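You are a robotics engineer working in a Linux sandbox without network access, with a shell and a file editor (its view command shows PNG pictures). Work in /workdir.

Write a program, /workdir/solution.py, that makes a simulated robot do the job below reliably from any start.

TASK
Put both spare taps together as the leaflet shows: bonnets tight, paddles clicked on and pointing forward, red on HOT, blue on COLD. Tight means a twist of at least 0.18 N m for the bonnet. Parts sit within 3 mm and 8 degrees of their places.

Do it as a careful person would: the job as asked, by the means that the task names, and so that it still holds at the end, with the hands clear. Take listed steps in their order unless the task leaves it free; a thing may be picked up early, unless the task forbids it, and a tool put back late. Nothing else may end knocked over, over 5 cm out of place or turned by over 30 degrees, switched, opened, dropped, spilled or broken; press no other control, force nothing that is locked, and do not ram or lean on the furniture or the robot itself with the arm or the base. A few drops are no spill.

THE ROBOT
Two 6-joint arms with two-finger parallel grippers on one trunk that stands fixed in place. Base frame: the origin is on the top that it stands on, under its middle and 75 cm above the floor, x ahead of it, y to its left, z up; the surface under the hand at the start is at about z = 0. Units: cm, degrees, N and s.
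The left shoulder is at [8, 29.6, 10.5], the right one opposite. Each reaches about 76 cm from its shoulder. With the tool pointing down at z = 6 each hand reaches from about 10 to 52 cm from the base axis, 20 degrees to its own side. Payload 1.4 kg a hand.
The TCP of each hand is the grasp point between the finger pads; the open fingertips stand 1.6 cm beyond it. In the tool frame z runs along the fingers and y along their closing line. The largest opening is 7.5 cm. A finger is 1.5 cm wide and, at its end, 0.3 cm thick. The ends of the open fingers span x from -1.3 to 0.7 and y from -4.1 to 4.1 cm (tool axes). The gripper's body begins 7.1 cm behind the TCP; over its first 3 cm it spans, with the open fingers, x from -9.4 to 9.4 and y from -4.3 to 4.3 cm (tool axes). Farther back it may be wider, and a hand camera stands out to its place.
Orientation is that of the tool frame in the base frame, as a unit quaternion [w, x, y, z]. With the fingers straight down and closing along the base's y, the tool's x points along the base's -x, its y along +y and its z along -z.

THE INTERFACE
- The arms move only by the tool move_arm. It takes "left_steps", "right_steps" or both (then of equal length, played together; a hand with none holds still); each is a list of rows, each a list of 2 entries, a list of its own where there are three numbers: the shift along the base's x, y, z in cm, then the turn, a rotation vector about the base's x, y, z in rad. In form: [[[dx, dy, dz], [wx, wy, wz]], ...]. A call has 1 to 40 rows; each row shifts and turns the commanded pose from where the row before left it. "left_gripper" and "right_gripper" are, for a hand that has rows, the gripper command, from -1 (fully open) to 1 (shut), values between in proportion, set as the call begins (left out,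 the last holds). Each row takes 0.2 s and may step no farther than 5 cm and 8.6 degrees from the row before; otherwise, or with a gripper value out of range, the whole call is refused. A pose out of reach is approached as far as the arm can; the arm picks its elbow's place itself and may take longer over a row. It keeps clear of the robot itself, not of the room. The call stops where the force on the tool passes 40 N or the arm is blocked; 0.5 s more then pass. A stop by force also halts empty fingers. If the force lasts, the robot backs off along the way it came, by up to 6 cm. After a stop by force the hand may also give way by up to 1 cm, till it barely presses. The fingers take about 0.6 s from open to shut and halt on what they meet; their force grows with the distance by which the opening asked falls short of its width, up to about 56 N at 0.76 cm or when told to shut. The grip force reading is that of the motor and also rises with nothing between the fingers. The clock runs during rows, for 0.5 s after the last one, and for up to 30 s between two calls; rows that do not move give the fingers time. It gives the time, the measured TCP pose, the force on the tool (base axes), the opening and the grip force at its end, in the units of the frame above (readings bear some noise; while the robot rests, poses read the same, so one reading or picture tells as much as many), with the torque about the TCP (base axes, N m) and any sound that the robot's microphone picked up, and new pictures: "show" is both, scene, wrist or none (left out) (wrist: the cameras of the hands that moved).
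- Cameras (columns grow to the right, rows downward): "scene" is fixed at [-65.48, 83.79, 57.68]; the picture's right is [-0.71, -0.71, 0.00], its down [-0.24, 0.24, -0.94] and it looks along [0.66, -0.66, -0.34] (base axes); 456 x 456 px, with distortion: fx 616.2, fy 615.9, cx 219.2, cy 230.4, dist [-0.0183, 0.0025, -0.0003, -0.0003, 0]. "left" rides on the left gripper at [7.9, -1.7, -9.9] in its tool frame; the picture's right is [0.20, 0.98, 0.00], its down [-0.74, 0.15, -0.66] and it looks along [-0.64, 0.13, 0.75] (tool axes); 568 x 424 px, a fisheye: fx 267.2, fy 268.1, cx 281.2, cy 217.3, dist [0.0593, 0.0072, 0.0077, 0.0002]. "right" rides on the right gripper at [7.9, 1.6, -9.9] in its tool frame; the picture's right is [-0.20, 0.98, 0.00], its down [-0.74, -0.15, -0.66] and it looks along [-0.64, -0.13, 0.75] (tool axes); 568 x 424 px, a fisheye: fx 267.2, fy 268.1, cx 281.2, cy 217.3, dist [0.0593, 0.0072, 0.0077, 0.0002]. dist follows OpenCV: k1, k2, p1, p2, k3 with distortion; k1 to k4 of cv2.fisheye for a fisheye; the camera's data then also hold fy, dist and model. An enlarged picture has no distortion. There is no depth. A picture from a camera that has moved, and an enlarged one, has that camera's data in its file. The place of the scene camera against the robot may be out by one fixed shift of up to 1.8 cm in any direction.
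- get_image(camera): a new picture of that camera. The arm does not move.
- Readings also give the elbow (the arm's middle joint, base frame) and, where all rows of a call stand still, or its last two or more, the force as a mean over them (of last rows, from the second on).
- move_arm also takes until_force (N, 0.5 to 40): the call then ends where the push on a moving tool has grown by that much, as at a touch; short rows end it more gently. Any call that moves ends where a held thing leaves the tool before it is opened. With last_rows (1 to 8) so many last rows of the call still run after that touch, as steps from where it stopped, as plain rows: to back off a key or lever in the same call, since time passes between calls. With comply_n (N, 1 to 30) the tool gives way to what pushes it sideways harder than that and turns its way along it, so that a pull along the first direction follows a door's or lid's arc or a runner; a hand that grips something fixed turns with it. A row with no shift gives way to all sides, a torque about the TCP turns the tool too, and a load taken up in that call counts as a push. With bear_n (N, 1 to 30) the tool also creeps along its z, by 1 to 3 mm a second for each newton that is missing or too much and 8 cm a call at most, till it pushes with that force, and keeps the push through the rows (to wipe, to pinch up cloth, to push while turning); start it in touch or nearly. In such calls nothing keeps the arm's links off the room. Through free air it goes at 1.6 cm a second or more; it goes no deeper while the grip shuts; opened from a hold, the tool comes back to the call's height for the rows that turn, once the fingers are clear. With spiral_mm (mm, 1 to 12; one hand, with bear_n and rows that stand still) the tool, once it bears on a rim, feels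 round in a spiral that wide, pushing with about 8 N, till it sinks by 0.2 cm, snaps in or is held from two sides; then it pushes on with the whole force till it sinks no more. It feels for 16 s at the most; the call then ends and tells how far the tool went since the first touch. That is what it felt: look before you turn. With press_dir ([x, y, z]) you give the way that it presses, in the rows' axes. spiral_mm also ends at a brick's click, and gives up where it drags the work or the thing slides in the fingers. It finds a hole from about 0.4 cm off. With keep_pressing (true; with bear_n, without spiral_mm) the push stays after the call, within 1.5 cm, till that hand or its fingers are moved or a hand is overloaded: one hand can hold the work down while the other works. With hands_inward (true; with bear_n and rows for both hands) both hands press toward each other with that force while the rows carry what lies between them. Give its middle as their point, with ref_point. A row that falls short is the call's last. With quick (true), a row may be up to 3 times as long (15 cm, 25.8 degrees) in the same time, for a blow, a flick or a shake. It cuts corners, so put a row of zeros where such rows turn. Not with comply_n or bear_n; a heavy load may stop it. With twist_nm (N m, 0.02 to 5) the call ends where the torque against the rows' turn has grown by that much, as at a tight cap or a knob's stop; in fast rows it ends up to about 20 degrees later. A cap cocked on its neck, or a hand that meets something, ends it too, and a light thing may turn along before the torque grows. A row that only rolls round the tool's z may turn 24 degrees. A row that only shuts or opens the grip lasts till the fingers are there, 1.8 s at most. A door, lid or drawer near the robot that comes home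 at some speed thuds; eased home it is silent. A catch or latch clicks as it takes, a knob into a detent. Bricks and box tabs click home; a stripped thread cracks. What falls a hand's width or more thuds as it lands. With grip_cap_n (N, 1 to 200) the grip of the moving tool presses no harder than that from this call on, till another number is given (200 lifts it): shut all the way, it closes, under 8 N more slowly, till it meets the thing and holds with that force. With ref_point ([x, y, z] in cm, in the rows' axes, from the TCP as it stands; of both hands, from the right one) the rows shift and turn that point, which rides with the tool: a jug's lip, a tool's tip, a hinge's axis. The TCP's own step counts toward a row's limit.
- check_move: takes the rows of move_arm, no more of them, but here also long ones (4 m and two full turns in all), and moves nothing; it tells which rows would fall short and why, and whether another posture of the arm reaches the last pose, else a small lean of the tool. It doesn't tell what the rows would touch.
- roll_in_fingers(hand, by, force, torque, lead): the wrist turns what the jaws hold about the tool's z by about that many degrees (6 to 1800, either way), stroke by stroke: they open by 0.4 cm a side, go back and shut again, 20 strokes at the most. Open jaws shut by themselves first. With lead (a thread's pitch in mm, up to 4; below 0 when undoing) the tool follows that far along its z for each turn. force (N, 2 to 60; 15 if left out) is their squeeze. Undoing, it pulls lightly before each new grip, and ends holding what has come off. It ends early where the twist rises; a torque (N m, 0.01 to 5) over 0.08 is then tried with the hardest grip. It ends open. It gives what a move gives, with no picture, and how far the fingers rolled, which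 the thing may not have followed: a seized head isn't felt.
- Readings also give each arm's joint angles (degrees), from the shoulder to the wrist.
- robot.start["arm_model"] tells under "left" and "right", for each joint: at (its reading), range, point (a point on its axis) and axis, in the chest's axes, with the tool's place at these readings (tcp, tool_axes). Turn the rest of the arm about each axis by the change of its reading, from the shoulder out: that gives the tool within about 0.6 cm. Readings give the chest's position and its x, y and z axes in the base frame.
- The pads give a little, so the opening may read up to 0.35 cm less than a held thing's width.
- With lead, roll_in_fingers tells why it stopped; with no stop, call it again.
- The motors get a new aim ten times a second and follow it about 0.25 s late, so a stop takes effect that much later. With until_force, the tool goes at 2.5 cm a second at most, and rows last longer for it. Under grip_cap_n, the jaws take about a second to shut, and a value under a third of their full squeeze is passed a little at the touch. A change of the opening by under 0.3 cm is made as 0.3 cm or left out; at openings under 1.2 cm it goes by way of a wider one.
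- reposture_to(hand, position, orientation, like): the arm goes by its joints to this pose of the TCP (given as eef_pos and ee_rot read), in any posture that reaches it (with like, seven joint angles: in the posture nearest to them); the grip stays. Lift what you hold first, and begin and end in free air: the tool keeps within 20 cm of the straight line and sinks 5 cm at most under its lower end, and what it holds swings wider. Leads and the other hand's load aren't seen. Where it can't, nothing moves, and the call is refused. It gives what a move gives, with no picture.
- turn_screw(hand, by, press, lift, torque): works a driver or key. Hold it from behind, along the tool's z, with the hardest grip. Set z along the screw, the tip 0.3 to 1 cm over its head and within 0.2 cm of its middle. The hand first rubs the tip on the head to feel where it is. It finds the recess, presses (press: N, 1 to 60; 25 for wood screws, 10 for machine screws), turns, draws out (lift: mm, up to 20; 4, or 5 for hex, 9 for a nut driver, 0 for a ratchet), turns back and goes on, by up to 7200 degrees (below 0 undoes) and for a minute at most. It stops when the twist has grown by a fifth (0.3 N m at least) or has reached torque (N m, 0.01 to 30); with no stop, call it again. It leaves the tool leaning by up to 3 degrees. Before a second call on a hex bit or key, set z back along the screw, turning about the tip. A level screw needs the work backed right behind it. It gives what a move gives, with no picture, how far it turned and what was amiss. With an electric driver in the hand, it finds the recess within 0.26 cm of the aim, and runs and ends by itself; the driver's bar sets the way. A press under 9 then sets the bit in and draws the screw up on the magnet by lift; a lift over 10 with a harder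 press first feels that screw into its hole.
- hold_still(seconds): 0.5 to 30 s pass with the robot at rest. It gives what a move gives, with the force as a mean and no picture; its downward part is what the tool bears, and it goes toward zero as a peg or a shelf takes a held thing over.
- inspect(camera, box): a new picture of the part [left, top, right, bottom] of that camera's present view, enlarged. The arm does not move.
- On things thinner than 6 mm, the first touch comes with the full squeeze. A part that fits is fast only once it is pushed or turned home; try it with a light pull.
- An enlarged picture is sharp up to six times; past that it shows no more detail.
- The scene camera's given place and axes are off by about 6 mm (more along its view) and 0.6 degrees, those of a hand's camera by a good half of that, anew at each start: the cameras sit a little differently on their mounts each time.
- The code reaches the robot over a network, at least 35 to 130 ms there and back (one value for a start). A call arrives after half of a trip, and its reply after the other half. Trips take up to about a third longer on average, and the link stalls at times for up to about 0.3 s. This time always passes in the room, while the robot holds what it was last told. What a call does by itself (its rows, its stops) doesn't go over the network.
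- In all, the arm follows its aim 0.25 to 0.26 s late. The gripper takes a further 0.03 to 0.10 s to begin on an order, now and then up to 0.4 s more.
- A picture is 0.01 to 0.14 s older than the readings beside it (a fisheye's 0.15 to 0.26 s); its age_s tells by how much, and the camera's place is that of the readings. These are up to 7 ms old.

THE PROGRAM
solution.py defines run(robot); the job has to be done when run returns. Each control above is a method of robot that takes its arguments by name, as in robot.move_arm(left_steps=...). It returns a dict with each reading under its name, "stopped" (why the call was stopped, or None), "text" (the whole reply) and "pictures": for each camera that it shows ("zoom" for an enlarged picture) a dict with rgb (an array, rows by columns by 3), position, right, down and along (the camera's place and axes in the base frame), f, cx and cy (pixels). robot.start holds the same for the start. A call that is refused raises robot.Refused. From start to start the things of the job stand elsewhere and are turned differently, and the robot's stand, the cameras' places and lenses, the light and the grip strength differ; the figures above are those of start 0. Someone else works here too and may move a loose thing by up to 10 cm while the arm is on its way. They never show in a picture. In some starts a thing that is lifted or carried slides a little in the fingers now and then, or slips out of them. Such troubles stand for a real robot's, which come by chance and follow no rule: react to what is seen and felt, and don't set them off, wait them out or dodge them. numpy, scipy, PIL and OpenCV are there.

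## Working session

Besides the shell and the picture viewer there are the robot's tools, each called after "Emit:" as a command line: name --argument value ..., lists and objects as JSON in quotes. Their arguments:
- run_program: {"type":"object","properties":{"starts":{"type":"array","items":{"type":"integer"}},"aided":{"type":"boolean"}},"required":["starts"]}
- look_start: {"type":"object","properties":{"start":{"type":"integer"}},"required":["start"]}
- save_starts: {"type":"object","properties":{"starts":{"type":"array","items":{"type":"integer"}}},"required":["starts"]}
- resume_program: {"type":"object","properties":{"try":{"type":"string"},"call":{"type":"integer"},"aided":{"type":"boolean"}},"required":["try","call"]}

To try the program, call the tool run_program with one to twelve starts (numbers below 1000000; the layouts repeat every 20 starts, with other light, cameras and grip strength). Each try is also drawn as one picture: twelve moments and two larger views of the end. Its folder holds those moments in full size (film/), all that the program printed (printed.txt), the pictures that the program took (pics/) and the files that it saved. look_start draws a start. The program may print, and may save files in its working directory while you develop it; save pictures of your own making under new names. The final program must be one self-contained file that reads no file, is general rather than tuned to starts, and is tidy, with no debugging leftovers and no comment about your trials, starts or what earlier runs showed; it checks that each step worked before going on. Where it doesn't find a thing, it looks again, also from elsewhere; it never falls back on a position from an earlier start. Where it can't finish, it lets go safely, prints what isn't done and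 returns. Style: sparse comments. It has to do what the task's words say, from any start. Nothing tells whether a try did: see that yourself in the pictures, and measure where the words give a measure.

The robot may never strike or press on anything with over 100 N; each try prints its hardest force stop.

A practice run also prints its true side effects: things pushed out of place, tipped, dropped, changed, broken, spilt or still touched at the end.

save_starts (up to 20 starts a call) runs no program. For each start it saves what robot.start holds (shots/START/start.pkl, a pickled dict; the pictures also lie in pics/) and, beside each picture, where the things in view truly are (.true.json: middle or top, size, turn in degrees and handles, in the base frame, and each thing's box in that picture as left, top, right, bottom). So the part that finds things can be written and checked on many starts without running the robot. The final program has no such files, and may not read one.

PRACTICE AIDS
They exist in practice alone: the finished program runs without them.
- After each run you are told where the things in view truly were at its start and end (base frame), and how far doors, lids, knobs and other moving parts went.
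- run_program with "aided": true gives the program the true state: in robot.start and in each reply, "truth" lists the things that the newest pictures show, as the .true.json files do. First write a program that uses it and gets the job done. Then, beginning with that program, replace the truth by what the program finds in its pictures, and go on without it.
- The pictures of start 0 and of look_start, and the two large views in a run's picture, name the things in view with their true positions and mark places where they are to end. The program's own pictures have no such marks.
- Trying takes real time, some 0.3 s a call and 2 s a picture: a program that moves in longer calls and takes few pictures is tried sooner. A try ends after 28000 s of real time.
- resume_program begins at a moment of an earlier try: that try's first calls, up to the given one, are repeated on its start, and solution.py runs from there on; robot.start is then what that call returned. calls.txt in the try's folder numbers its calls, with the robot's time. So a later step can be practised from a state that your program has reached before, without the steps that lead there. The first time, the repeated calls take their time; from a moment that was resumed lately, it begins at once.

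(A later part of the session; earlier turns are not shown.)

```bash
cd /workdir && cat src/b_shapes.py && cat src/f_find.py
```

```text
# ---------------------------------------------------------------- shapes
# An edge sample is a row of point, tangent and kind. The side that is lighter, redder or bluer
# lies to the left of the tangent. A TEXTURE sample has a sure direction but no sure place.

LIGHT, RED, BLUE, ANY, TEXTURE = range(5)


def line(a, b, n, kind=ANY):
    a, b = np.array(a, float), np.array(b, float)
    t = 0.04 + 0.92 * (np.arange(n) + 0.5) / n
    return np.c_[a + t[:, None] * (b - a), np.tile(unit(b - a), (n, 1)), np.full(n, kind)]


def chain(corners, step, kind=ANY):
    corners = np.array(corners, float)
    return np.vstack([line(a, b, int(norm(b - a) / step) + 1, kind) for a, b in zip(corners, corners[1:])])


def rectangle(x0, x1, y0, y1, z, step, kind):
    return chain([(x0, y0, z), (x1, y0, z), (x1, y1, z), (x0, y1, z), (x0, y0, z)], step, kind)


def ring(r, z, step=0.12, kind=ANY, way=1):
    n = int(2 * np.pi * r / step)
    a = np.arange(n) * 2 * np.pi / n
    c, s = np.cos(a), np.sin(a)
    return np.c_[r * c, r * s, z + 0 * a, -way * s, way * c, 0 * a, np.full(n, kind)]


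def moved(T, edges):
    return np.c_[apply(T, edges[:, :3]), edges[:, 3:6] @ T[:3, :3].T, edges[:, 6]]


class Shape:
    """Fixed edges, round walls (radius, foot, top) about z, and further solids."""
    wiry, blur = False, 1.5

    def __init__(self, edges, walls=(), solids=()):
        self.fixed = np.vstack(edges)
        self.walls = walls
        self.solids = [cylinder(*w) for w in walls] + list(solids)

    def edges(self, eye):
        end_on = np.abs(self.fixed[:, 3:6] @ unit(eye)) > 0.87
        found, far = [self.fixed[self.wiry | ~end_on]], np.hypot(eye[0], eye[1])
        for r, z0, z1 in self.walls:
            if far > 1.5 * r:
                for a in heading(eye) + np.array([1, -1]) * np.arccos(r / far):
                    x, y = r * np.cos(a), r * np.sin(a)
                    found.append(chain([(x, y, z0), (x, y, z1)], 0.12))
        found = np.vstack(found)
        return found[~hidden(found[:, :3], eye, self.solids, -0.025)]


class Hollow(Shape):
    """A round shape whose lining shows only through its mouths, of a radius and at two heights."""

    def __init__(self, edges, walls, solids, lining, radius, mouths):
        super().__init__(edges, walls, solids)
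        self.lining, self.radius, self.mouths = np.vstack(lining), radius, mouths

    def edges(self, eye):
        sight = eye - self.lining[:, :3]
        exits = self.lining[:, :3] + sight * ((np.clip(eye[2], *self.mouths) - self.lining[:, 2]) / sight[:, 2])[:, None]
        return np.vstack([super().edges(eye), self.lining[norm(exits[:, :2]) < self.radius]])


class Coil(Hollow):
    """Wire wound about z, which shows as a texture."""
    wiry, blur = True, 1.0

    def __init__(self, outer, inner, length):
        turns = np.linspace(0.1, length - 0.08, 8)
        edges = [ring(outer, z, 0.12, ANY if z in turns[[0, -1]] else TEXTURE) for z in turns]
        edges += [ring(inner + 0.04, z) for z in (0.02, length)]
        lining = [ring(inner, z, 0.12, TEXTURE) for z in turns]
        super().__init__(edges, [(outer, turns[0], turns[-1])], [], lining, inner - 0.03, (0, length))


class Squeezed(Shape):
    """A soft shape, narrowed along its y."""

    def __init__(self, shape, share):
        self.shape, self.scale = shape, np.array([1, min(share, 1), 1])

    def edges(self, eye):
        found = self.shape.edges(eye / self.scale)
        return np.c_[found[:, :3] * self.scale, unit(found[:, 3:6] * self.scale), found[:, 6]]


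class Landmarks(Shape):
    """The board's outline and some marks on it, sampled evenly as seen from the eye."""

    def edges(self, eye):
        outline = BOARD.copy()
        outline[((eye - outline[:, :3]) * np.cross(UP, outline[:, 3:6])).sum(1) > 0, 2] = 0.05
        found = np.vstack([outline, self.fixed])
        sight = found[:, :3] - eye
        span = MARK_STEP * norm(np.cross(found[:, 3:6], unit(sight))) / norm(sight)
        found = found[np.diff(np.floor(np.cumsum(span) / 0.022), prepend=0) > 0]
        return found[~hidden(found[:, :3], eye, self.solids, -0.025)]


def round_shape(rings, walls):
    return Shape([ring(*r) for r in rings], walls)


BOARD_TOP, PLATE_TOP = 0.5, 1.6
RIM = 7.12
TAPS = {"HOT": np.array([-0.215, 5.0, 0]), "COLD": np.array([-0.215, -5.0, 0])}
HOLDER_SOLIDS = [box(-5, 5, -10, 10, 0, PLATE_TOP - 0.08), box(2.9, 3.8, -8.5, 8.5, 0, 5.85)] + [
    solid for x, y, _ in TAPS.values()
    for solid in (cylinder(1.35, 4.2, RIM, x, y), cylinder(1.65, 5.75, 6.05, x, y),
                  cylinder(0.55, 2.6, 4.2, x, y), box(x, 3, y - 0.7, y + 0.7, 4.2, 5.6))]
TAP_WALL = [solid for a in np.arange(12) * np.pi / 6 for solid in placed(pose(turn(a * UP)), [box(1.05, 1.3, -0.35, 0.35, 4.2, 7.05)])]
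MARK_STEP = 0.2
LABELS = np.vstack([rectangle(-4.595, -2.765, 2.19, 7.795, PLATE_TOP, MARK_STEP, RED),
                    rectangle(-4.595, -2.765, -7.795, -2.19, PLATE_TOP, MARK_STEP, BLUE)])
BOARD = rectangle(-12.445, 12.47, 28.915, -28.915, 0.4, MARK_STEP, LIGHT)
TAG = rectangle(-12.075, -10.85, -6.0, 6.0, BOARD_TOP, MARK_STEP, LIGHT)

FINGER = np.array([(0.70, 0.30, 1.35), (0.74, 0.757, -1.31), (0.78, 2.22, -4.85),
                   (0.65, 0.0, 1.45), (-0.58, -0.035, 1.26), (-4.31, 0.15, -3.06)])
FINGER_PARTS = [
    [(0.66, 0, 1.55), (0.68, 0.28, 1.55), (-0.56, 0, 1.55), (-0.56, 0.28, 1.55),
     (0.74, 0.03, -1.3), (0.74, 0.76, -1.3), (-2.85, 0.08, -1.3), (-2.85, 0.6, -1.3)],
    [(0.74, 0.03, -1.3), (0.74, 0.76, -1.3), (-2.85, 0.08, -1.3), (-2.85, 0.6, -1.3),
     (0.78, 0.2, -4.85), (0.78, 2.22, -4.85), (-6.2, 0.2, -4.85), (-6.2, 1.2, -4.85)],
    [(0.8, 0.2, -4.85), (0.8, 2.3, -4.85), (-6.2, 0.2, -4.0), (-9.4, 0.2, -4.85), (-9.4, 0.8, -4.85),
     (0.8, 0.2, -7.1), (0.8, 2.3, -7.1), (-9.4, 0.2, -6), (-9.4, 0.8, -6)]]
FINGER_SOLIDS = {s: [hull(np.array(p) * [1, s, 1]) for p in FINGER_PARTS] for s in (1, -1)}
PALM = box(-9.4, 1.1, -4.5, 4.5, -10, -5.8)


def hand_solids(opening):
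    return [PALM] + [solid for s in (1, -1) for solid in placed(pose(p=(0, s * opening / 2, 0)), FINGER_SOLIDS[s])]


def finger_outline(opening):
    """The outline of the open fingers as the hand's own camera sees it."""
    found = []
    for s in (1, -1):
        tip, kink, root, pad, heel, back = (FINGER + [0, opening / 2, 0]) * [1, s, 1]
        for corners in ((tip, kink, root), (back, heel, pad)):
            found.append(chain(corners[::s], 0.12, LIGHT))
        found.append(line(*[pad + [0, s * 0.02, 0], pad + [0, s * 0.08, 0]][::s], 4, LIGHT))
    return Shape(found)


def paddle_shape():
    top = np.array([(0.6, -0.6, 1.38), (2.6, -1.7, 1.0), (4.99, -1.385, 0.43),
                    (4.99, 1.385, 0.43), (2.6, 1.7, 1.0), (0.6, 0.6, 1.38)])
    low = top - 0.37 * UP
    edges = [ring(0.9, 0.108), ring(0.9, 1.5), ring(0.8, 1.6), chain(top, 0.14), chain(low, 0.14), chain(top[[1, 4]], 0.2)]
    return Shape(edges, [(0.9, 0.108, 1.5)], [hull(np.vstack([top[i], low[i]])) for i in ([0, 1, 4, 5], [1, 2, 3, 4])])


CUP = Hollow([ring(0.75, 0), ring(0.953, 0.2), ring(0.953, 0.62, 0.06, TEXTURE), ring(0.953, 1.95), ring(0.903, 2), ring(0.62, 2)],
             [(0.953, 0.2, 1.95)], [cylinder(0.75, 0, 0.3), cylinder(0.903, 1.8, 2)], [ring(0.5, 1.88)], 0.62, (-99, 2))
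STEM = round_shape([(0.85, 1.17), (0.85, 1.42), (0.3, 4.29), (0.2, 4.395), (0.46, 0.1)],
                   [(0.85, 1.17, 1.42), (0.3, 1.42, 4.29), (0.46, 0.1, 1.17)])
SPRING = Coil(0.595, 0.46, 1.42)
BONNET = round_shape([(1.38, 0.02), (1.69, 0.02), (1.695, 2.55), (1.645, 2.61), (0.373, 2.575)], [(1.69, 0.02, 2.55)])
PADDLE = paddle_shape()
TAP = round_shape([(0.993, 7.0), (1.116, RIM), (1.299, RIM), (1.351, 7.07), (1.548, 5.926), (1.601, 5.876),
                   (1.601, 5.675), (1.349, 4.234)], [(1.351, 5.926, 7.0), (1.601, 5.675, 5.876), (1.349, 4.234, 5.675)])
SOCKET = round_shape([(1.0, 0.0), (1.0, 0.82), (0.5, 0.82)], [(1.0, 0.0, 0.82)])
PEG = round_shape([(0.3, 0.0), (0.3, 0.6)], [(0.3, 0.0, 0.6)])

# ---------------------------------------------------------------- finding things

TINTS = {"orange": (0.48, -0.03), "red": (0.66, -0.36), "blue": (-0.42, -0.12), "plain": (-0.04, 0.0), "green": (-0.1, 0.13)}


def tint_names(colours):
    return np.array(list(TINTS))[norm(colours[..., None, :2] - np.array(list(TINTS.values()))).argmin(-1)]


def area(view, T, xs, ys, z):
    """The pixels that show a level rectangle, and its pixels per cm."""
    corners = apply(T, [(xs[i], ys[j], z) for i, j in ((0, 0), (1, 0), (1, 1), (0, 1))])
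    pixels = view.project(corners).clip(-2000, 2000).astype(np.int32)
    return cv2.fillPoly(np.zeros(view.rgb.shape[:2], np.uint8), [pixels], 1) > 0, view.scale(corners.mean(0))


def erase_board(view, scene):
    """Mutes the edges of the board and the labels, and wipes off all lettering, which looks much like a spring."""
    view.known, view.cache = np.zeros((*view.rgb.shape[:2], 2), np.float32), {}
    edges = np.vstack([TAG, BOARD, BOARD - [0, 0, 0.35, 0, 0, 0, 0], moved(scene.holder_on_board, LABELS)])
    for edge in moved(scene.board, edges[::4]):
        ends = view.project(edge[:3] + np.outer((-0.45, 0.45), edge[3:6]))
        if view.inside(ends, -20).all():
            a = 2 * heading(ends[1] - ends[0])
            cv2.line(view.known, *ends.round().astype(int).tolist(), (-np.cos(a), -np.sin(a)), int(0.2 * view.scale(edge[:3])) + 9)
    label, scale = area(view, scene.board, (-12.15, -10.75), (-2.9, 2.9), BOARD_TOP)
    if label.sum() > 200:
        size = 2 * int(0.3 * scale) + 3
        paper = label & (cv2.medianBlur(view.rgb, size).mean(2) > 0.65 * np.percentile(view.rgb[label].mean(1), 80))
        wiped = cv2.morphologyEx(view.rgb, cv2.MORPH_CLOSE, np.ones((size // 2, size // 2)))
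        view.rgb = np.where(paper[..., None], wiped, view.rgb)
    for s in (1, -1):
        label, scale = area(view, scene.holder, (-4.55, -2.8), (2.4 * s, 7.6 * s), PLATE_TOP)
        if label.sum() > 200:
            wiped = cv2.morphologyEx(view.rgb, cv2.MORPH_OPEN, np.ones((2 * int(0.2 * scale) + 3,) * 2))
            view.rgb = np.where(label[..., None], wiped, view.rgb)


def seeds(view, scene, blocks):
    """Pixels round which sharp edges run all ways that the board does not explain, or colour shows."""
    step = 0.16
    frame = np.array([(0, 0), (1, 0), (0, 1), (1, 1)]) * view.size
    corners = apply(inv(scene.board), view.on_plane(frame, BOARD_TOP))[:, :2].clip((-24, -50), (14.5, 50))
    x, y = np.meshgrid(*(np.arange(a, b + step, step) for a, b in zip(corners.min(0), corners.max(0))))
    points = apply(scene.board, np.dstack([x, y, np.full(x.shape, BOARD_TOP)]))
    uv = view.project(points)
    free = view.inside(uv) & ~scene.on_robot(points)
    studs = [s for thing in scene.studs() for s in thing.solids]
    free[free] = ~hidden(points[free], view.eye, view.blocks + blocks + studs, 0.3)
    labelled = np.all(np.abs(apply(inv(scene.holder), view.on_plane(uv, PLATE_TOP))[..., :2] + (3.7, 0)) < (1.2, 8.1), -1)
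    coloured = free & ~labelled & (norm(chroma(view.sample(uv, 1.5))) > 0.35)
    busy = 0.15 * cv2.GaussianBlur(1.0 * coloured, (0, 0), 0.8 / step)
    for sigma in (1.0, 1.5):
        grain = view.grain(sigma, fine=True)
        edges = view.sample(uv, 0, np.dstack([grain, norm(grain)]) * (norm(grain) ** 2)[..., None])
        edges = cv2.GaussianBlur(edges * free[..., None], (0, 0), 0.55 / step)
        busy += (edges[..., 2] - 0.75 * norm(edges[..., :2])) / 2
    peaks = (busy >= cv2.dilate(busy, np.ones((11, 11)))) & (busy > 0.05)
    return uv[peaks][np.argsort(-busy[peaks])[:24]]


def refine(view, kind, T, doubt, blocks=(), reaches=(8, 6, 4, 3, 3)):
    """Fits a resting thing. doubt is in its place (level, in height), its yaw and its tilt."""
    level, height, yaw, tilt = doubt
    if kind.round and abs(T[2, 2]) > 0.9:
        yaw = 1e-3
    spread = carried(inv(T) @ pose(p=apply(T, kind.middle)), [level, level, height, tilt, tilt, yaw])
    return fit([view], kind.shape, T, spread, reaches, blocks)[0]


def slid(view, shape, T, middle, reach, blocks=()):
    """A pose shifted on the level by up to about reach, to where the shape meets the picture's edges best."""
    centre = apply(T, middle)
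    scale = view.scale(centre)
    sigma = (1.0 if shape.wiry else 2.0) + 0.5 * (scale > 35)
    shift, support = view.slide(shape, T, 8 * np.ceil(reach * scale / 8), blocks, sigma)
    return shifted(T, view.on_plane(view.project(centre) + shift, centre[2]) - centre), support


def judged(view, kind, T, blocks):
    agreement = view.agreement(kind.shape, T, blocks, kind.shape.blur)
    uv = view.outline(kind.shape, T, blocks)[1]
    spots = len(np.unique(np.round(uv / (0.14 * view.scale(T[:3, 3]))), axis=0))
    return Thing(kind, T, agreement.mean(), (agreement.mean() - kind.least + 0.15) * spots * (0.5 if kind.shape.wiry else 1))


def match(view, scene, kind, pixel, leans, reach, blocks):
    """The resting Thing of a kind that best explains the edges near a pixel, or None."""
    point = scene.grounded(view.on_plane(pixel, scene.floor(view.on_plane(pixel, 1.0)) + min(kind.height / 2, 1.3)))
    tries = [slid(view, kind.shape, kind.resting(R, point), kind.middle, reach, blocks) for R in kind.postures(leans)]
    found = []
    for T, support in sorted(tries, key=lambda pair: -pair[1])[:14 if kind.shape is CUP else 3]:
        if support > 0.6 * kind.least:
            centre = apply(T, kind.middle)
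            lift = scene.floor(apply(T, kind.grips[1] * UP)) - point[2]
            T = shifted(T, view.on_plane(view.project(centre), centre[2] + lift) - centre)
            T = refine(view, kind, T, (0.5, 0.12, 0.15, 0.002 if kind.round else 0.05), blocks, (12, 9, 6, 4, 3)[2 * kind.round:])
            thing = judged(view, kind, T, blocks)
            if thing.score > kind.least and covers(view, thing, pixel, 0.4):
                tint = tint_names(view.tint(kind.shape, T, blocks))
                if tint == kind.tint or (tint, kind.shape) in (("green", STEM), ("green", SPRING)):
                    found.append(thing)
    return strongest(found)


def covers(view, thing, pixel, margin):
    return hidden(view.on_plane(pixel, -1.0)[None], view.eye, thing.solids, margin)[0]


def shown(view, thing, blocks):
    """The share of a thing that a view would show."""
    points = apply(thing.T, thing.kind.skin)
    return np.mean(view.inside(view.project(points)) & ~hidden(points, view.eye, view.blocks + blocks, 0.0))


def sight(view, scene, wanted=None):
    """All the parts that an enlarged view shows. A wanted kind is looked for on the holder's plate as well."""
    erase_board(view, scene)
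    found, blocks = [], scene.blocks()
    for pixel in seeds(view, scene, blocks[1:] if wanted else blocks):
        if any(covers(view, thing, pixel, 0.25) for thing in found):
            continue
        patch = pixel + 0.6 * view.scale(view.on_plane(pixel, 1.0)) * np.mgrid[-1:1:7j, -1:1:7j].reshape(2, -1).T
        names = tint_names(chroma(view.sample(patch, 1.5)))
        tints = [t for t in ("orange", "red", "blue") if np.mean(names == t) > 0.15] or ["plain"]
        kinds = [kind for kind in KINDS.values() if kind.tint in tints]
        if wanted and scene.floor(view.on_plane(pixel, PLATE_TOP), 0.5) == PLATE_TOP:
            kinds = [wanted]
        hiding = blocks + [s for thing in found for s in thing.solids]
        best = strongest(match(view, scene, kind, pixel, kind.leans[:1], kind.radius + 0.2, hiding) for kind in kinds)
        if best is None or best.score < best.kind.least + 0.15:
            best = strongest([best] + [match(view, scene, kind, pixel, kind.leans[1:], kind.radius + 0.2, hiding) for kind in kinds])
        if best and scene.floor(best.middle) == PLATE_TOP and best.score < best.kind.least + 0.13:
            continue
        if best and not any(norm(best.middle - other.middle) < 1.0 for other in found + scene.studs()):
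            found.append(best)
    return [thing for thing in found if shown(view, thing, blocks) > 0.6 and not scene.on_robot(thing.middle)]


def relocate(view, scene, thing, reach):
    """A resting thing as a close view shows it near where it was, or None."""
    kind, T = thing.kind, thing.T
    erase_board(view, scene)
    blocks = scene.blocks() + [s for other in scene.things if other is not thing and other.score > 0.6 for s in other.solids]
    T = slid(view, kind.shape, T, kind.middle, reach, blocks)[0]
    T = refine(view, kind, T, (0.5, 0.05 if kind.shape.wiry else 0.2, 0.15, 0.002 if kind.round else 0.06), blocks)
    seen = judged(view, kind, T, blocks)
    return seen if seen.score > max(0.75 * kind.least, 0.31) else None


def find_held(view, arm, lifted, blocks=()):
    """Measures how the part sits in the fingers. Tells whether it was seen.

    Closing on it may have moved it on the level; once lifted, it may have slid down or swung.
    Its size in the picture tells its distance, except for the spring's.
    """
    tool, kind = arm.pose, arm.held.kind
    shape = Squeezed(CUP, (arm.opening + 0.04) / kind.width) if kind.shape is CUP else kind.shape
    pivot, before = pose(tool_turn(yaw_of(tool)), apply(tool, (0, 0, 1.15))), tool @ arm.held.T
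    doubt = [0.15, 0.02, 0.15] if not shape.wiry else [0.015, 0.02, 0.1] if lifted else [0.15, 0.02, 0.015]
    tilt = np.array([0.5, 0.3 if shape.wiry else 2 if lifted else 0.7, 1 if kind.round else 5]) * DEG

    def score(T, blur=shape.blur):
        return view.support(shape, T, blocks, blur)

    def fitted(T, reaches):
        return fit([view], shape, T, carried(inv(T) @ pivot, [*doubt, *tilt]), reaches, blocks)[0]

    found = [before if lifted and shape.wiry else fitted(before, (7, 5, 4, 3))]
    if shape.wiry or not lifted or score(found[0]) < arm.held.score - 0.06:
        shifts = np.outer(np.arange(-1.2, 1.21, 0.075), UP) if lifted else np.outer(np.arange(-0.45, 0.46, 0.075), pivot[:3, 0])
        swings = np.array([0, 4, -4, 9, -9, 15, -15, 22, -22, 30, -30, 39, -39] if lifted else [0]) * DEG
        ways = [(shifted(about(pivot, [0, swing, 0]) @ before, shift), 0.08 * norm(shift) + 0.3 * abs(swing))
                for shift in shifts for swing in swings]
        ways.sort(key=lambda way: way[1] - score(way[0], shape.blur if shape.wiry else 3.0))
        found += [fitted(T, (7, 5, 4, 3)) for T, _ in ways[:1]] if shape.wiry else [
            fitted(fitted(T, (14, 10, 7)), (5, 4, 3)) for T, _ in ways[:3]]
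    T = max(found, key=lambda T: score(T) + 0.04 * (lifted and T is found[0]))
    if score(T) < 0.8 * kind.least:
        return False
    arm.held.T, arm.held.score = inv(tool) @ T, score(T)
    return True


def find_tap(view, scene, name, tap, blocks):
    """The pose of a tap's foot, from a close view of its body or, once that is on, of its bonnet; or None."""
    fitted = scene.fitted[name]
    shape, height = (BONNET, KINDS["bonnet"].seat) if KINDS["bonnet"] in fitted else (TAP, 0.0)
    blocks = blocks + [s for kind in fitted if kind.shape is not shape for s in placed(shifted(tap, kind.seat * UP), kind.shape.solids)]
    T = slid(view, shape, shifted(tap, height * UP), (0, 0, 6.5 - height), 0.6, blocks)[0]
    T = fit([view], shape, T, [0.5, 0.5, 0.07, 0.003, 0.003, 0.001], (8, 6, 4, 3, 3), blocks)[0]
    if view.support(shape, T, blocks, 1.5) < 0.45:
        return None
    return pose(tap[:3, :3], apply(T, (0, 0, 6.5 - height)) - 6.5 * UP)


def find_bonnet(view, name, tap):
    """The pose of a tap's foot and the height of its bonnet, wherever that is on the thread."""
    blocks, tries = placed(shifted(tap, KINDS["valve stem"].seat * UP), STEM.solids), []
    for z in np.arange(5.94, 7.0, 0.08):
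        both = Shape([moved(pose(p=z * UP), BONNET.fixed), TAP.fixed], [(1.69, z, z + 2.55), *TAP.walls])
        T = slid(view, both, shifted(tap, -tap[2, 3] * UP), 7 * UP, 0.5, blocks)[0]
        T = fit([view], both, T, [0.2, 0.2, 0.03, 0.001, 0.001, 0.001], (6, 4, 3), blocks)[0]
        tries.append((view.support(both, T, blocks, 1.5), z, T))
    support, z, T = max(tries, key=lambda found: found[0])
    if support < 0.45:
        raise Trouble(f"the {name} bonnet is not to be seen")
    return T, z


def find_on_tap(view, scene, kind, name, tap):
    """A part of a kind that sits on a tap, upright or askew, or None."""
    blocks, wiry = scene.mouth(name, tap), kind.shape.wiry
    askew = [turn(a * UP) @ [t * DEG, 0, 0] for t in (10, 20, 30, 40) for a in np.arange(12) * np.pi / 6]
    # The tap's rim can pass for a spring, so a low one has to show against the stem's plain disc.
    bare = wiry and view.support(kind.shape, shifted(tap, kind.seat * UP), blocks) < 0.1
    found = []
    for tilts, step, least in (([np.zeros(3)], 0.15, max(kind.least, 0.35 + 0.1 * bare)), (askew, 0.4, 0.5)):
        feet = [tap @ pose(turn(np.pi * UP), z * UP) for z in np.arange(kind.seat + 1.5 * bare, kind.entry + 0.1, step)]
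        poses = [about(shifted(T, kind.middle[2] * UP), tilt) @ T for T in feet for tilt in tilts]
        tries = [slid(view, kind.shape, T, kind.middle, 0.2 if len(tilts) == 1 else 0.4, blocks) for T in poses]
        tries = [judged(view, kind, T, blocks) for T, _ in sorted(tries, key=lambda pair: -pair[1])[:12]]
        for thing in sorted(tries, key=lambda thing: -thing.evidence)[:3]:
            doubt = (0.1, 0.1, 0.15, 0.01) if wiry else (0.15, 0.15, 0.15, 0.03 if len(tilts) == 1 else 0.1)
            seen = judged(view, kind, refine(view, kind, thing.T, doubt, blocks, (12, 8, 6, 4, 3)[2 * wiry:]), blocks)
            if seen.score > least and tint_names(view.tint(kind.shape, seen.T, blocks)) == kind.tint:
                found.append(seen)
        if found and (wiry or strongest(found).score > 0.7):
            break
    return strongest(found)
```

```bash
cd /workdir && cat src/e_scene.py && cat src/g_plan.py
```

```text
# ---------------------------------------------------------------- the scene

def skin(walls):
    """Points all over round walls."""
    return np.vstack([ring(r, z, 0.3)[:, :3] for r, z0, z1 in walls for z in np.linspace(z0, z1, int((z1 - z0) / 0.6) + 2)])


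class Kind:
    """A sort of thing. leans are those of its axis in the ways that it can rest; it rights itself from topple.

    The fingers hold it, width apart and with force, at the first of grips when it stands and at the second when it lies.
    Going onto a tap, its foot passes the height entry, halts at aim for the last looks, is safe to let go below
    guided, is lowered to release, and ends at seat.
    """

    def __init__(self, name, shape, tint, leans=(0,), topple=18, width=0.0, force=0, grips=(0, 0), heights=(0,) * 5):
        self.name, self.shape, self.tint = name, shape, tint
        self.leans, self.topple = np.array(leans) * DEG, topple * DEG
        self.width, self.force, self.grips = width, force, grips
        self.entry, self.aim, self.guided, self.release, self.seat = heights
        self.round, self.firm = shape is not PADDLE, shape not in (CUP, SPRING)
        edges = shape.fixed[:, :3]
        self.height = edges[:, 2].max()
        self.middle = (edges.min(0) + edges.max(0)) / 2
        self.radius = norm(edges - self.middle).max()
        self.skin = np.vstack([skin(shape.walls), edges[::3], (0, 0, 0)])
        self.least = 0.26 if shape.wiry else 0.55
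        self.gape = max(2.2, width + 1.1)

    def resting(self, R, point):
        """Its pose, turned by R, with its middle over a point and its lowest spot at that point's height."""
        return pose(R, point - np.r_[(R @ self.middle)[:2], (self.skin @ R[2]).min()])

    def settled(self, R, point):
        """Its pose once it has tipped from R into the nearest way to rest."""
        lean = angle(R[:, 2], UP)
        tip = self.leans[np.abs(self.leans - lean).argmin()] - lean
        return self.resting(turn(tip * unit(np.cross(UP, R[:, 2]))) @ R, point)

    def postures(self, leans, step=15 * DEG):
        for lean in leans:
            standing = self.round and abs(np.sin(lean)) < 0.1
            span = np.pi if self.name == "spring" else 2 * np.pi
            for yaw in [0.0] if standing else np.arange(0, span - 0.01, step):
                yield turn(yaw * UP) @ turn([0, lean, 0])


KINDS = {kind.name: kind for kind in (
    Kind("seal cup", CUP, "orange", (0, 90, 180), 18, 1.9, 6, (1.6, 1.15), (RIM, 7.5, 6.65, 6.2, 4.7)),
    Kind("valve stem", STEM, "plain", (0, 100.7), 6, 0.6, 15, (3.15, 3.0), (RIM, 7.0, 5.95, 5.4, 5.55)),
    Kind("spring", SPRING, "plain", (0, 90), 18, 1.2, 8, (1.0, 1.0), (9.95, 10.3, 8.5, 7.3, 6.95)),
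    Kind("bonnet", BONNET, "plain", (0, 90, 180), 18, 3.35, 25, (1.35, 1.4), (9.95, 8.4, 7.15, 6.6, 6.02)),
    Kind("red paddle", PADDLE, "red", (0, 164.4), 18, 1.8, 50, (0.72, 0.8), (9.95, 10.3, 9.15, 8.6, 8.7)),
    Kind("blue paddle", PADDLE, "blue", (0, 164.4), 18, 1.8, 50, (0.72, 0.8), (9.95, 10.3, 9.15, 8.6, 8.7)))}
STUDS = [(kind, pose(p=(-7.47, s * y, BOARD_TOP))) for s in (1, -1)
         for kind, y in ((Kind("socket", SOCKET, "green"), 19.45), (Kind("peg", PEG, "green"), 24.95))]


class Thing:
    """score is how well its edges met a picture's on average; evidence also counts how many did, trust all sightings."""

    def __init__(self, kind, T, score=1.0, evidence=0.0):
        self.kind, self.T, self.score, self.evidence = kind, T, score, evidence
        self.trust, self.misses = evidence, 0

    @property
    def middle(self):
        return apply(self.T, self.kind.middle)

    @property
    def solids(self):
        return placed(self.T, self.kind.shape.solids)

    def same(self, other):
        return self.kind is other.kind and norm(self.middle - other.middle) < 0.8 + self.kind.radius / 2


def strongest(things):
    return max(filter(None, things), key=lambda thing: thing.evidence, default=None)


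HOLDER_SKIN = np.vstack(
    [rectangle(-5, 5, -10, 10, z, 0.5, ANY)[:, :3] for z in (1.0, PLATE_TOP)]
    + [rectangle(2.9, 3.8, -8.5, 8.5, z, 0.5, ANY)[:, :3] for z in np.linspace(2.5, 5.85, 5)]
    + [at + np.vstack([skin([(1.35, 4.2, RIM), (1.65, 5.75, 6.05), (0.55, 2.6, 4.2)]),
                       rectangle(1.3, 3, -0.7, 0.7, 5.6, 0.4, ANY)[:, :3]]) for at in TAPS.values()])
BOARD_SKIN = rectangle(-12.5, 12.5, -28.95, 28.95, BOARD_TOP, 0.35, ANY)[:, :3]
CAMERA = np.array([(7.9 - 0.65 * a + 0.76 * b, y, -9.95 + 0.76 * a + 0.65 * b)
                   for a in (1.0, -2.6) for b in (1.4, -1.4) for y in (3.3, -3.3)])
STALK = np.array(list(itertools.product((-7.5, 0), (-2.9, 2.9), (-10, -15))))
PALM_CORNERS = np.array(list(itertools.product((-9.4, 1.1), (-4.5, 4.5), (-10, -4.85))))
BODY = [PALM, hull(CAMERA), hull(np.vstack([STALK, CAMERA[4:]]))]
# What the arms keep off, in the board's axes: the leaning leaflet, the dispenser, its paddles, the wall.
KEEP_OFF = [hull([(x, y, z) for y in (-99, 99) for z in (0, 60) for x in (13.3 + 0.45 * z, 99)]),
            box(14.7, 99, 19.5, 99, -9, 99), box(12.5, 99, 28.5, 47.5, 17.5, 99), box(-99, 99, -99, -62, -9, 99)]
HOVER, LOW_HOVER = 4.5, 3.0


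@functools.cache
def finger_sweep(narrow, wide):
    return [hull(np.vstack([(np.array(p) + [0, o / 2, 0]) * [1, s, 1] for o in (narrow, wide)]))
            for p in FINGER_PARTS for s in (1, -1)]


class Scene:
    """What is known to stand on the table."""

    def __init__(self, calibration):
        self.calibration = calibration
        self.holder_on_board = np.eye(4)
        self.things = []
        self.ghosts = []  # sightings that a closer look did not bear out
        self.fitted = {name: [] for name in TAPS}

    @property
    def board(self):
        return self.calibration.board

    @property
    def holder(self):
        return self.board @ self.holder_on_board

    def tap(self, name):
        return self.holder @ pose(p=TAPS[name])

    def on_robot(self, points):
        """Which points of the table lie under the trunk or the arms' feet."""
        x, y = points[..., 0], np.abs(points[..., 1])
        return (x < 6.5) | ((x < 10.8) & (np.abs(y - 30) < 11))

    def seat(self, kind, name, height=None):
        return self.tap(name) @ pose(turn(np.pi * UP), (0, 0, kind.seat if height is None else height))

    def built(self):
        return [Thing(kind, self.seat(kind, name)) for name in TAPS for kind in self.fitted[name]]

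    def lacking(self, kind):
        taps = {"red paddle": ["HOT"], "blue paddle": ["COLD"]}.get(kind.name, TAPS)
        return [name for name in taps if kind not in self.fitted[name]]

    def enter(self, thing, close):
        """Adds a sighting. It replaces what was thought to be there if it is from close by or clearer."""
        if thing.score < thing.kind.least + 0.15 and any(map(thing.same, self.ghosts)):
            return
        twins = [t for t in self.things if thing.same(t) or norm(t.middle - thing.middle) < 1.0]
        best = thing if close else strongest([thing, *twins])
        same = [t for t in (thing, *twins) if t.kind is best.kind]
        best.trust, best.misses = sum(t.trust for t in same), max(t.misses for t in same)
        self.things = [t for t in self.things if t not in twins] + [best]

    def likeliest(self, kind, count):
        things = [t for t in self.things if t.kind is kind and t.misses < 3]
        return sorted(things, key=lambda t: -t.trust / (1 + t.misses))[:count]

    def loose(self):
        """The things on the map, less the faint ones beyond the number that is left of their kind."""
        return [t for t in self.things if t.score > t.kind.least + 0.2 or t in self.likeliest(t.kind, len(self.lacking(t.kind)))]

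    def studs(self):
        return [Thing(kind, self.board @ T) for kind, T in STUDS]

    def landmarks(self):
        return Landmarks([TAG, moved(self.holder_on_board, LABELS)], solids=placed(self.holder_on_board, HOLDER_SOLIDS[1:]))

    def blocks(self):
        """The holder and what is fitted to it, as solids."""
        return placed(self.holder, HOLDER_SOLIDS) + [s for thing in self.built() for s in thing.solids]

    def mouth(self, name, tap):
        """A tap's open body and what is fitted to it, as solids."""
        parts = [placed(shifted(tap, kind.seat * UP), kind.shape.solids) for kind in self.fitted[name]]
        return sum(parts, placed(tap, TAP_WALL))

    def obstacles(self, skip=None):
        things = [t for t in self.loose() + self.built() + self.studs() if t is not skip]
        fixed = [apply(self.holder, HOLDER_SKIN), apply(self.board, BOARD_SKIN)]
        return np.vstack(fixed + [apply(t.T, t.kind.skin) for t in things])

    def floor(self, points, grow=0.0):
        on_board = np.all(np.abs(apply(inv(self.board), points)[..., :2]) < np.add((12.5, 28.95), grow), -1)
        on_holder = np.all(np.abs(apply(inv(self.holder), points)[..., :2]) < np.add((5, 10), grow), -1)
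        return np.where(on_holder, PLATE_TOP, BOARD_TOP * on_board)

    def grounded(self, point):
        return np.r_[point[:2], self.floor(point)]

    def bounds(self, arm, T):
        """The least clearance of a hand and wrist at T from the floor, the other arm's foot and the surroundings."""
        wrist = apply(T, WRIST)
        across = unit(np.cross(UP, wrist - arm.base))
        motor = wrist + 9.3 * unit(np.cross(T[:3, 2], across))
        corners = np.vstack([apply(T, np.vstack([PALM_CORNERS, CAMERA])),
                             [motor + 3 * d for d in (across, -across, T[:3, 2], -T[:3, 2])]])
        return min(clearance(apply(inv(self.board), corners), KEEP_OFF), (corners[:, 2] - self.floor(corners, 0.5)).min() - 0.3,
                   norm(corners[:, :2] - arm.base[:2] * [1, -1]).min() - 8)

    def room(self, arm, T, points, fingers, load=()):
        """The least clearance of a hand at T, and of its load, from the points and the bounds."""
        room, near = min(self.bounds(arm, T), 2.0), apply(inv(T), points)
        near = near[(np.abs(near[:, 1]) < 7) & (np.abs(near[:, 0]) < 13) & (near[:, 2] < 8)]
        if not len(near):
            return room
        return min(room, clearance(near, [*fingers, *load]), clearance(near, BODY) - 0.4)

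    def above(self, arm, T, rise=HOVER):
        """A pose raised by rise, or as far as the arm's reach and the bounds allow."""
        least = min(self.bounds(arm, T), 0.3) - 0.01
        raised = (shifted(T, d * UP) for d in np.arange(rise, 0, -0.3))
        return next((U for U in raised if arm.reaches(U, DEG) and self.bounds(arm, U) >= least), T)

# ---------------------------------------------------------------- planning

RELAY = 1.0
PITCHES = np.array([0, 15, -15, 30, -31, 46]) * DEG
SKEWS = np.array([0, 15, -15, 30, -30, 75, -75, 90]) * DEG
FINGERTIP = np.array([(0.68, 0, 1.55), (-0.58, 0, 1.55)])
# A pose G of an arm with a part held in it: to pick that up, to fit it on a tap, or to put it down.
Step = collections.namedtuple("Step", "cost arm G held tap source", defaults=(None, None))


class Router:
    """Finds clear paths."""

    def __init__(self, scene):
        self.scene = scene

    def route(self, arm, goal, opening):
        """A clear path to a pose, as low as the things on the way allow."""
        start, points, fingers = arm.pose, self.scene.obstacles(), finger_sweep(0.0, round(opening, 1))
        load, hang = [], 1.7
        if arm.held:
            load, hang = arm.held.solids, max(hang, apply(arm.held.T, arm.held.kind.skin)[:, 2].max())
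        ends = [self.scene.room(arm, T, points, fingers, load) for T in (start, goal)]
        ways = self.ways(arm, start, goal)
        for margin, way, level in itertools.product((1.0, 0.3), ways, (6.3, 9, 12.3)):
            near = way is ways[0] and norm(goal[:2, 3] - start[:2, 3]) < 2.5
            path = self.lifted(arm, way, 0.0 if near else level + hang)
            needed = [min(margin, *(end - 0.1 + 0.15 * margin * norm(T[:2, 3] - E[:2, 3]) for end, E in zip(ends, (start, goal))))
                      for T in path]
            if path and all(self.scene.room(arm, T, points, fingers, load) >= n for T, n in zip(path, needed)):
                if arm.spares_itself(path):
                    return path
        raise Trouble(f"the {arm.name} arm finds no clear way")

    def ways(self, arm, start, goal):
        """The arc between two poses, the same bowed in and out, and a way with the hand drawn in for the swing."""
        arc = [start] + arm.arc(start, goal)
        bulge = np.sin(np.linspace(0, np.pi, len(arc))) ** 2
        bowed = [[arm.unpolar(arm.polar(T) - b * np.r_[0, tuck, 0, 0, 0, lean * DEG, 0]) for T, b in zip(arc, bulge)]
                 for tuck, lean in ((6, 8), (-5, 0))]
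        stops = [start, *(arm.unpolar(np.r_[c[0], 19, c[2:4], 0, 0, 0]) for c in map(arm.polar, (start, goal))), goal]
        return [arc, *bowed, sum(map(arm.arc, stops, stops[1:]), [start])]

    def lifted(self, arm, way, z):
        """A way raised toward a height, as far as the arm reaches."""
        path = []
        for T in way:
            T = self.scene.above(arm, T, z - T[2, 3])
            T = next((U for U in (shifted(T, -d * UP) for d in (0, 0.4, 1, 2)) if arm.reaches(U, DEG)), None)
            if T is None:
                return []
            path.append(T)
        return between(way[0], path[0]) + path[1:] + between(path[-1], way[-1])

    def lookout(self, arm, point, roll=0.0):
        """A pose from which the hand's camera sees a point clear of the fingers."""
        yaw, points = heading(point - arm.base) + roll, self.scene.obstacles()
        for pitch, z in itertools.product(np.array([0, 12, 24, 36]) * DEG, (16, 14)):
            R = tool_turn(yaw, pitch)
            lens = R @ arm.drawn_mount[:3, 3]
            reach = (z + lens[2]) * np.tan(pitch + 20 * DEG)
            c = arm.polar(pose(R, np.r_[point[:2] - reach * np.array([np.cos(yaw), np.sin(yaw)]) - lens[:2], z]))
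            T = arm.unpolar(np.r_[c[0], max(c[1], 20.5), c[2:]])
            if c[1] < 31 and arm.reaches(T) and self.scene.room(arm, T, points, finger_sweep(0.0, 7.5)) > 1:
                return T
        return None


def holds(thing, yaws, skews):
    """The ways to hold a resting part: tool poses, each with the part in the tool's axes and a cost."""
    kind, T = thing.kind, thing.T
    lean = angle(T[:3, 2], UP)
    standing = np.sin(lean) < 0.5
    if not kind.round:
        level = T[:3, :3] @ turn([0, 0 if lean < 1 else -kind.leans[1], 0])
        frames = [(T, level @ turn(np.pi * UP), 0.0), (T, level, 1.5)]
        skews = [skew for skew in skews if abs(skew) < 1]
    elif standing:
        frames = [(pose(turn(yaw * UP) @ turn([0, np.pi * (lean > 1), 0]), T[:3, 3]), turn(yaw * UP), 0.0) for yaw in yaws]
        skews = [0]
    else:
        ends = [(T[:3, 2], T[:3, 3])] + [(-T[:3, 2], apply(T, kind.height * UP))] * kind.shape.wiry
        frames = []
        for (axis, foot), s in itertools.product(ends, (1, -1)):
            level = turn(heading(s * axis) * UP)
            frames.append((pose(level @ turn([0, s * angle(axis, UP), 0]), foot), level, 0.0))
    for (T, level, cost), pitch, skew in itertools.product(frames, PITCHES, skews):
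        R = level @ tool_turn(skew, pitch)
        anchor = (0.5 * np.sin(pitch) * standing - 0.25 * (cost > 0), 0, 1.15)
        grip = kind.middle[2] if abs(skew) > 1 else kind.grips[int(lean > 0.8)]
        G = pose(R, apply(T, grip * UP) - R @ anchor)
        yield G, Thing(kind, inv(G) @ T), cost + abs(pitch) / (20 * DEG) + 2 * (skew != 0)


def askew(held):
    """Whether a part lies across the fingers, so that it can only be put down again."""
    return abs(held.T[1, 2 * held.kind.round]) > 0.2


def simplest(steps):
    """The best of the Steps that steps(relays) gives, with no more relays than it takes to get an easy one."""
    found = []
    for relays in range(4):
        found += filter(None, steps(relays))
        if found and (relays or min(step.cost for step in found) < 5):
            return min(found, key=lambda step: step.cost)
    raise Trouble("no way found to get the part onto a tap")


class Plan:
    """Finds how a part gets onto one of some taps, by way of as few places to put it down as possible."""

    def __init__(self, scene, arms, kind, taps, source=None, setbacks=0):
        self.scene, self.arms, self.kind, self.taps, self.source = scene, arms, kind, taps, source
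        self.least = 0.0 if setbacks < 4 else -0.15
        self.whim, self.dice = min(0.6 * setbacks, 2.0), np.random.default_rng(setbacks)
        self.points = scene.obstacles(skip=source)
        self.blocks = scene.blocks()
        self.fingers = finger_sweep(kind.width, kind.gape)
        self.known = {}

    def remembered(self, find, arm, thing, relays):
        key = (find.__name__, arm, relays, *np.round(thing.T[:3].ravel() * 12))
            self.known[key] = find(arm, thing, relays)

    def strain(self, arm, G):
        """How far a pose lies from the arm's comfort; infinite out of reach. After setbacks, chance varies the choice."""
        p = G[:3, 3] - arm.base
        radius, roll = np.hypot(*p[:2]), abs(wrap(yaw_of(G) - heading(p)))
        if radius > 56 or not arm.reaches(G):
            return np.inf
        stretch = max(radius - 32, 20 - radius, 0) / 8
        return 0.5 * roll + 3 * max(roll - 100 * DEG, 0) + stretch + self.whim * self.dice.random()

    def tip_height(self, G):
        tips = apply(G, np.vstack([FINGERTIP + [0, y * self.kind.gape / 2, 0] for y in (1, -1)]))
        return (tips[:, 2] - self.scene.floor(tips)).min()

    def off_floor(self, G):
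        return shifted(G, np.clip(0.15 - self.tip_height(G), 0, 0.55) * UP)

    def squeeze(self, arm, G, rise=LOW_HOVER):
        """How tight the straight way down to a pose is; infinite where it is barred or out of reach."""
        room = self.tip_height(G) + 0.6
        if room < 0.66 or not arm.reaches(shifted(G, rise * UP)):
            return np.inf
        for up in (0, rise / 2, rise):
            room = min(room, self.scene.room(arm, shifted(G, up * UP), self.points, self.fingers))
            if room < self.least:
                return np.inf
        return 5 * max(0.65 - room, 0)

    def cheapest(self, options, price, more=0.05):
        """The best Step that price makes of the options. Each begins with its cost so far; more is sure to be added."""
        best = None
        for cost, *option in sorted(options, key=lambda option: option[0]):
            if cost >= (best.cost - more if best else np.inf):
                break
            step = price(cost, *option)
            if step and step.cost < (best.cost if best else np.inf):
                if self.spared(step):
                    best = step
        return best

    def spared(self, step):
        return step.arm.spares_itself([self.scene.above(step.arm, step.G), step.G][step.tap is not None:])

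    def pickup(self, arm, thing, relays):
        """The best grasp of a resting part, with one arm or (None) either."""
        def price(cost, arm, G, held):
            width = self.kind.gape - 0.6 if askew(held) else self.kind.width + 0.05
            own = clearance(apply(held.T, self.kind.skin), finger_sweep(width, self.kind.gape))
            if own < -0.04 or not (relays or self.remembered(self.onward, arm, held, 0)):
                return None
            part, G = G @ held.T, self.off_floor(G)
            held = Thing(self.kind, inv(G) @ part)
            cost += self.squeeze(arm, G)
            onward = cost < np.inf and self.remembered(self.onward, arm, held, relays)
            if not onward:
                return None
            eyes = [apply(G, arm.drawn_mount[:3, 3]) + up * UP for up in (0, HOVER)]
            unseen = sum(hidden(thing.middle[None], eye, self.blocks, 0.6)[0] for eye in eyes)
            return Step(cost + onward.cost + 3 * unseen, arm, G, held, source=thing)

        options, skews = [], SKEWS if relays and thing is self.source else [0]
        for hand in [arm] if arm else self.arms:
            yaws = heading(thing.middle - hand.base) + np.arange(-120, 121, 15) * DEG
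            options += [(cost + self.strain(hand, G), hand, G, held) for G, held, cost in holds(thing, yaws, skews)]
        return self.cheapest(options, price, 0.3 + (RELAY + 2) * relays)

    def onward(self, arm, held, relays):
        return self.putdown(arm, held, relays) if relays else self.fitting(arm, held)

    def fitting(self, arm, held):
        """The best pose that holds a part over a tap, at the height where it is let go."""
        def price(cost, G, name):
            cost += self.squeeze(arm, shifted(G, 0.5 * UP), kind.entry + 0.2 - kind.release)
            return Step(cost, arm, G, held, name)

        # A stem that has lain cannot be stood up on the board, so it goes in with the hand tipped far over.
        kind, options = self.kind, []
        pitch = np.arctan2(-held.T[0, 2], -held.T[2, 2]) / DEG
        if askew(held) or not (-62 if kind.shape is STEM else -22) < pitch < 22:
            return None
        for name in self.taps:
            seat = self.scene.seat(kind, name, kind.release)
            yaws = heading(seat[:3, 3] - arm.base) + np.pi + np.arange(-120, 121, 15) * DEG if kind.round else [0]
            for G in (seat @ pose(turn(yaw * UP)) @ inv(held.T) for yaw in yaws):
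                options.append((1.6 * self.strain(arm, G) + 3 * (pitch < -22), G, name))
        return self.cheapest(options, price)

    def spots(self):
        """Free places on the board, the roomiest first."""
        x, y = np.meshgrid(np.arange(-10, 9, 1.0), np.arange(-26, 26.1, 1.0))
        keep = ((x > -9) | (np.abs(y) > 7)) & (np.maximum(np.abs(x) + 2, np.abs(y) - 3) > 7)
        spots = apply(self.scene.board, np.c_[x[keep], y[keep], np.full(keep.sum(), BOARD_TOP)])
        room = cKDTree(self.points[self.points[:, 2] > 0.6, :2]).query(spots[:, :2])[0] - self.kind.radius
        chosen = []
        for i in np.argsort(-room):
            if room[i] > 1.0 and min(norm(spots[i] - arm.base) for arm in self.arms) > 22 and all(norm(spots[i] - spot) > 3.9 for spot, _ in chosen):
                chosen.append((spots[i], 0.3 * max(3.5 - room[i], 0)))
        return chosen

    def rests(self, arm, held):
        """The ways to put a held part down: a cost, the tool's pose, and the part as it will rest."""
        kind = self.kind
        for lean in {*kind.leans, *(-kind.leans * kind.round)}:
            posture = turn([0, lean, 0])
            R = posture @ held.T[:3, :3].T
            pitch = pitch_of(pose(R))
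            short = np.clip(pitch, PITCHES.min(), PITCHES.max() + 3 * DEG) - pitch
            tipped = R @ turn([0, -short, 0]) @ held.T[:3, :3]
            # A paddle stood on the tip of its blade falls right side up.
            topple = 88 * DEG if not kind.round and lean == 0 and tipped[2, 0] < 0 else kind.topple
            if abs(short) > topple or abs(R[2, 1]) > 0.2:
                continue
            for (spot, cost), yaw in itertools.product(self.spots, np.arange(0, 360, 30) * DEG):
                spin = turn(yaw * UP)
                G = kind.resting(spin @ tipped, spot) @ inv(held.T)
                plain = kind.round and abs(np.sin(lean)) < 0.1
                rest = Thing(kind, kind.resting(posture if plain else spin @ posture, spot))
                reach = min(norm(spot - self.scene.tap(name)[:3, 3]) for name in self.taps)
                yield cost + self.strain(arm, G) + reach / 25 + abs(short) / topple + (abs(lean) > 0.1), G, rest

    def putdown(self, arm, held, relays):
        """A good place to put a held part down, from which it gets on with one relay less (any place, at -1)."""
        def price(cost, G, rest):
            G = self.off_floor(G)
            cost += RELAY + self.squeeze(arm, G)
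            onward = cost < np.inf and (relays < 0 or self.remembered(self.pickup, None, rest, relays - 1))
            return onward and Step(cost + getattr(onward, "cost", 0), arm, G, held)

        return self.cheapest(self.rests(arm, held), price, RELAY + 1.0)
```

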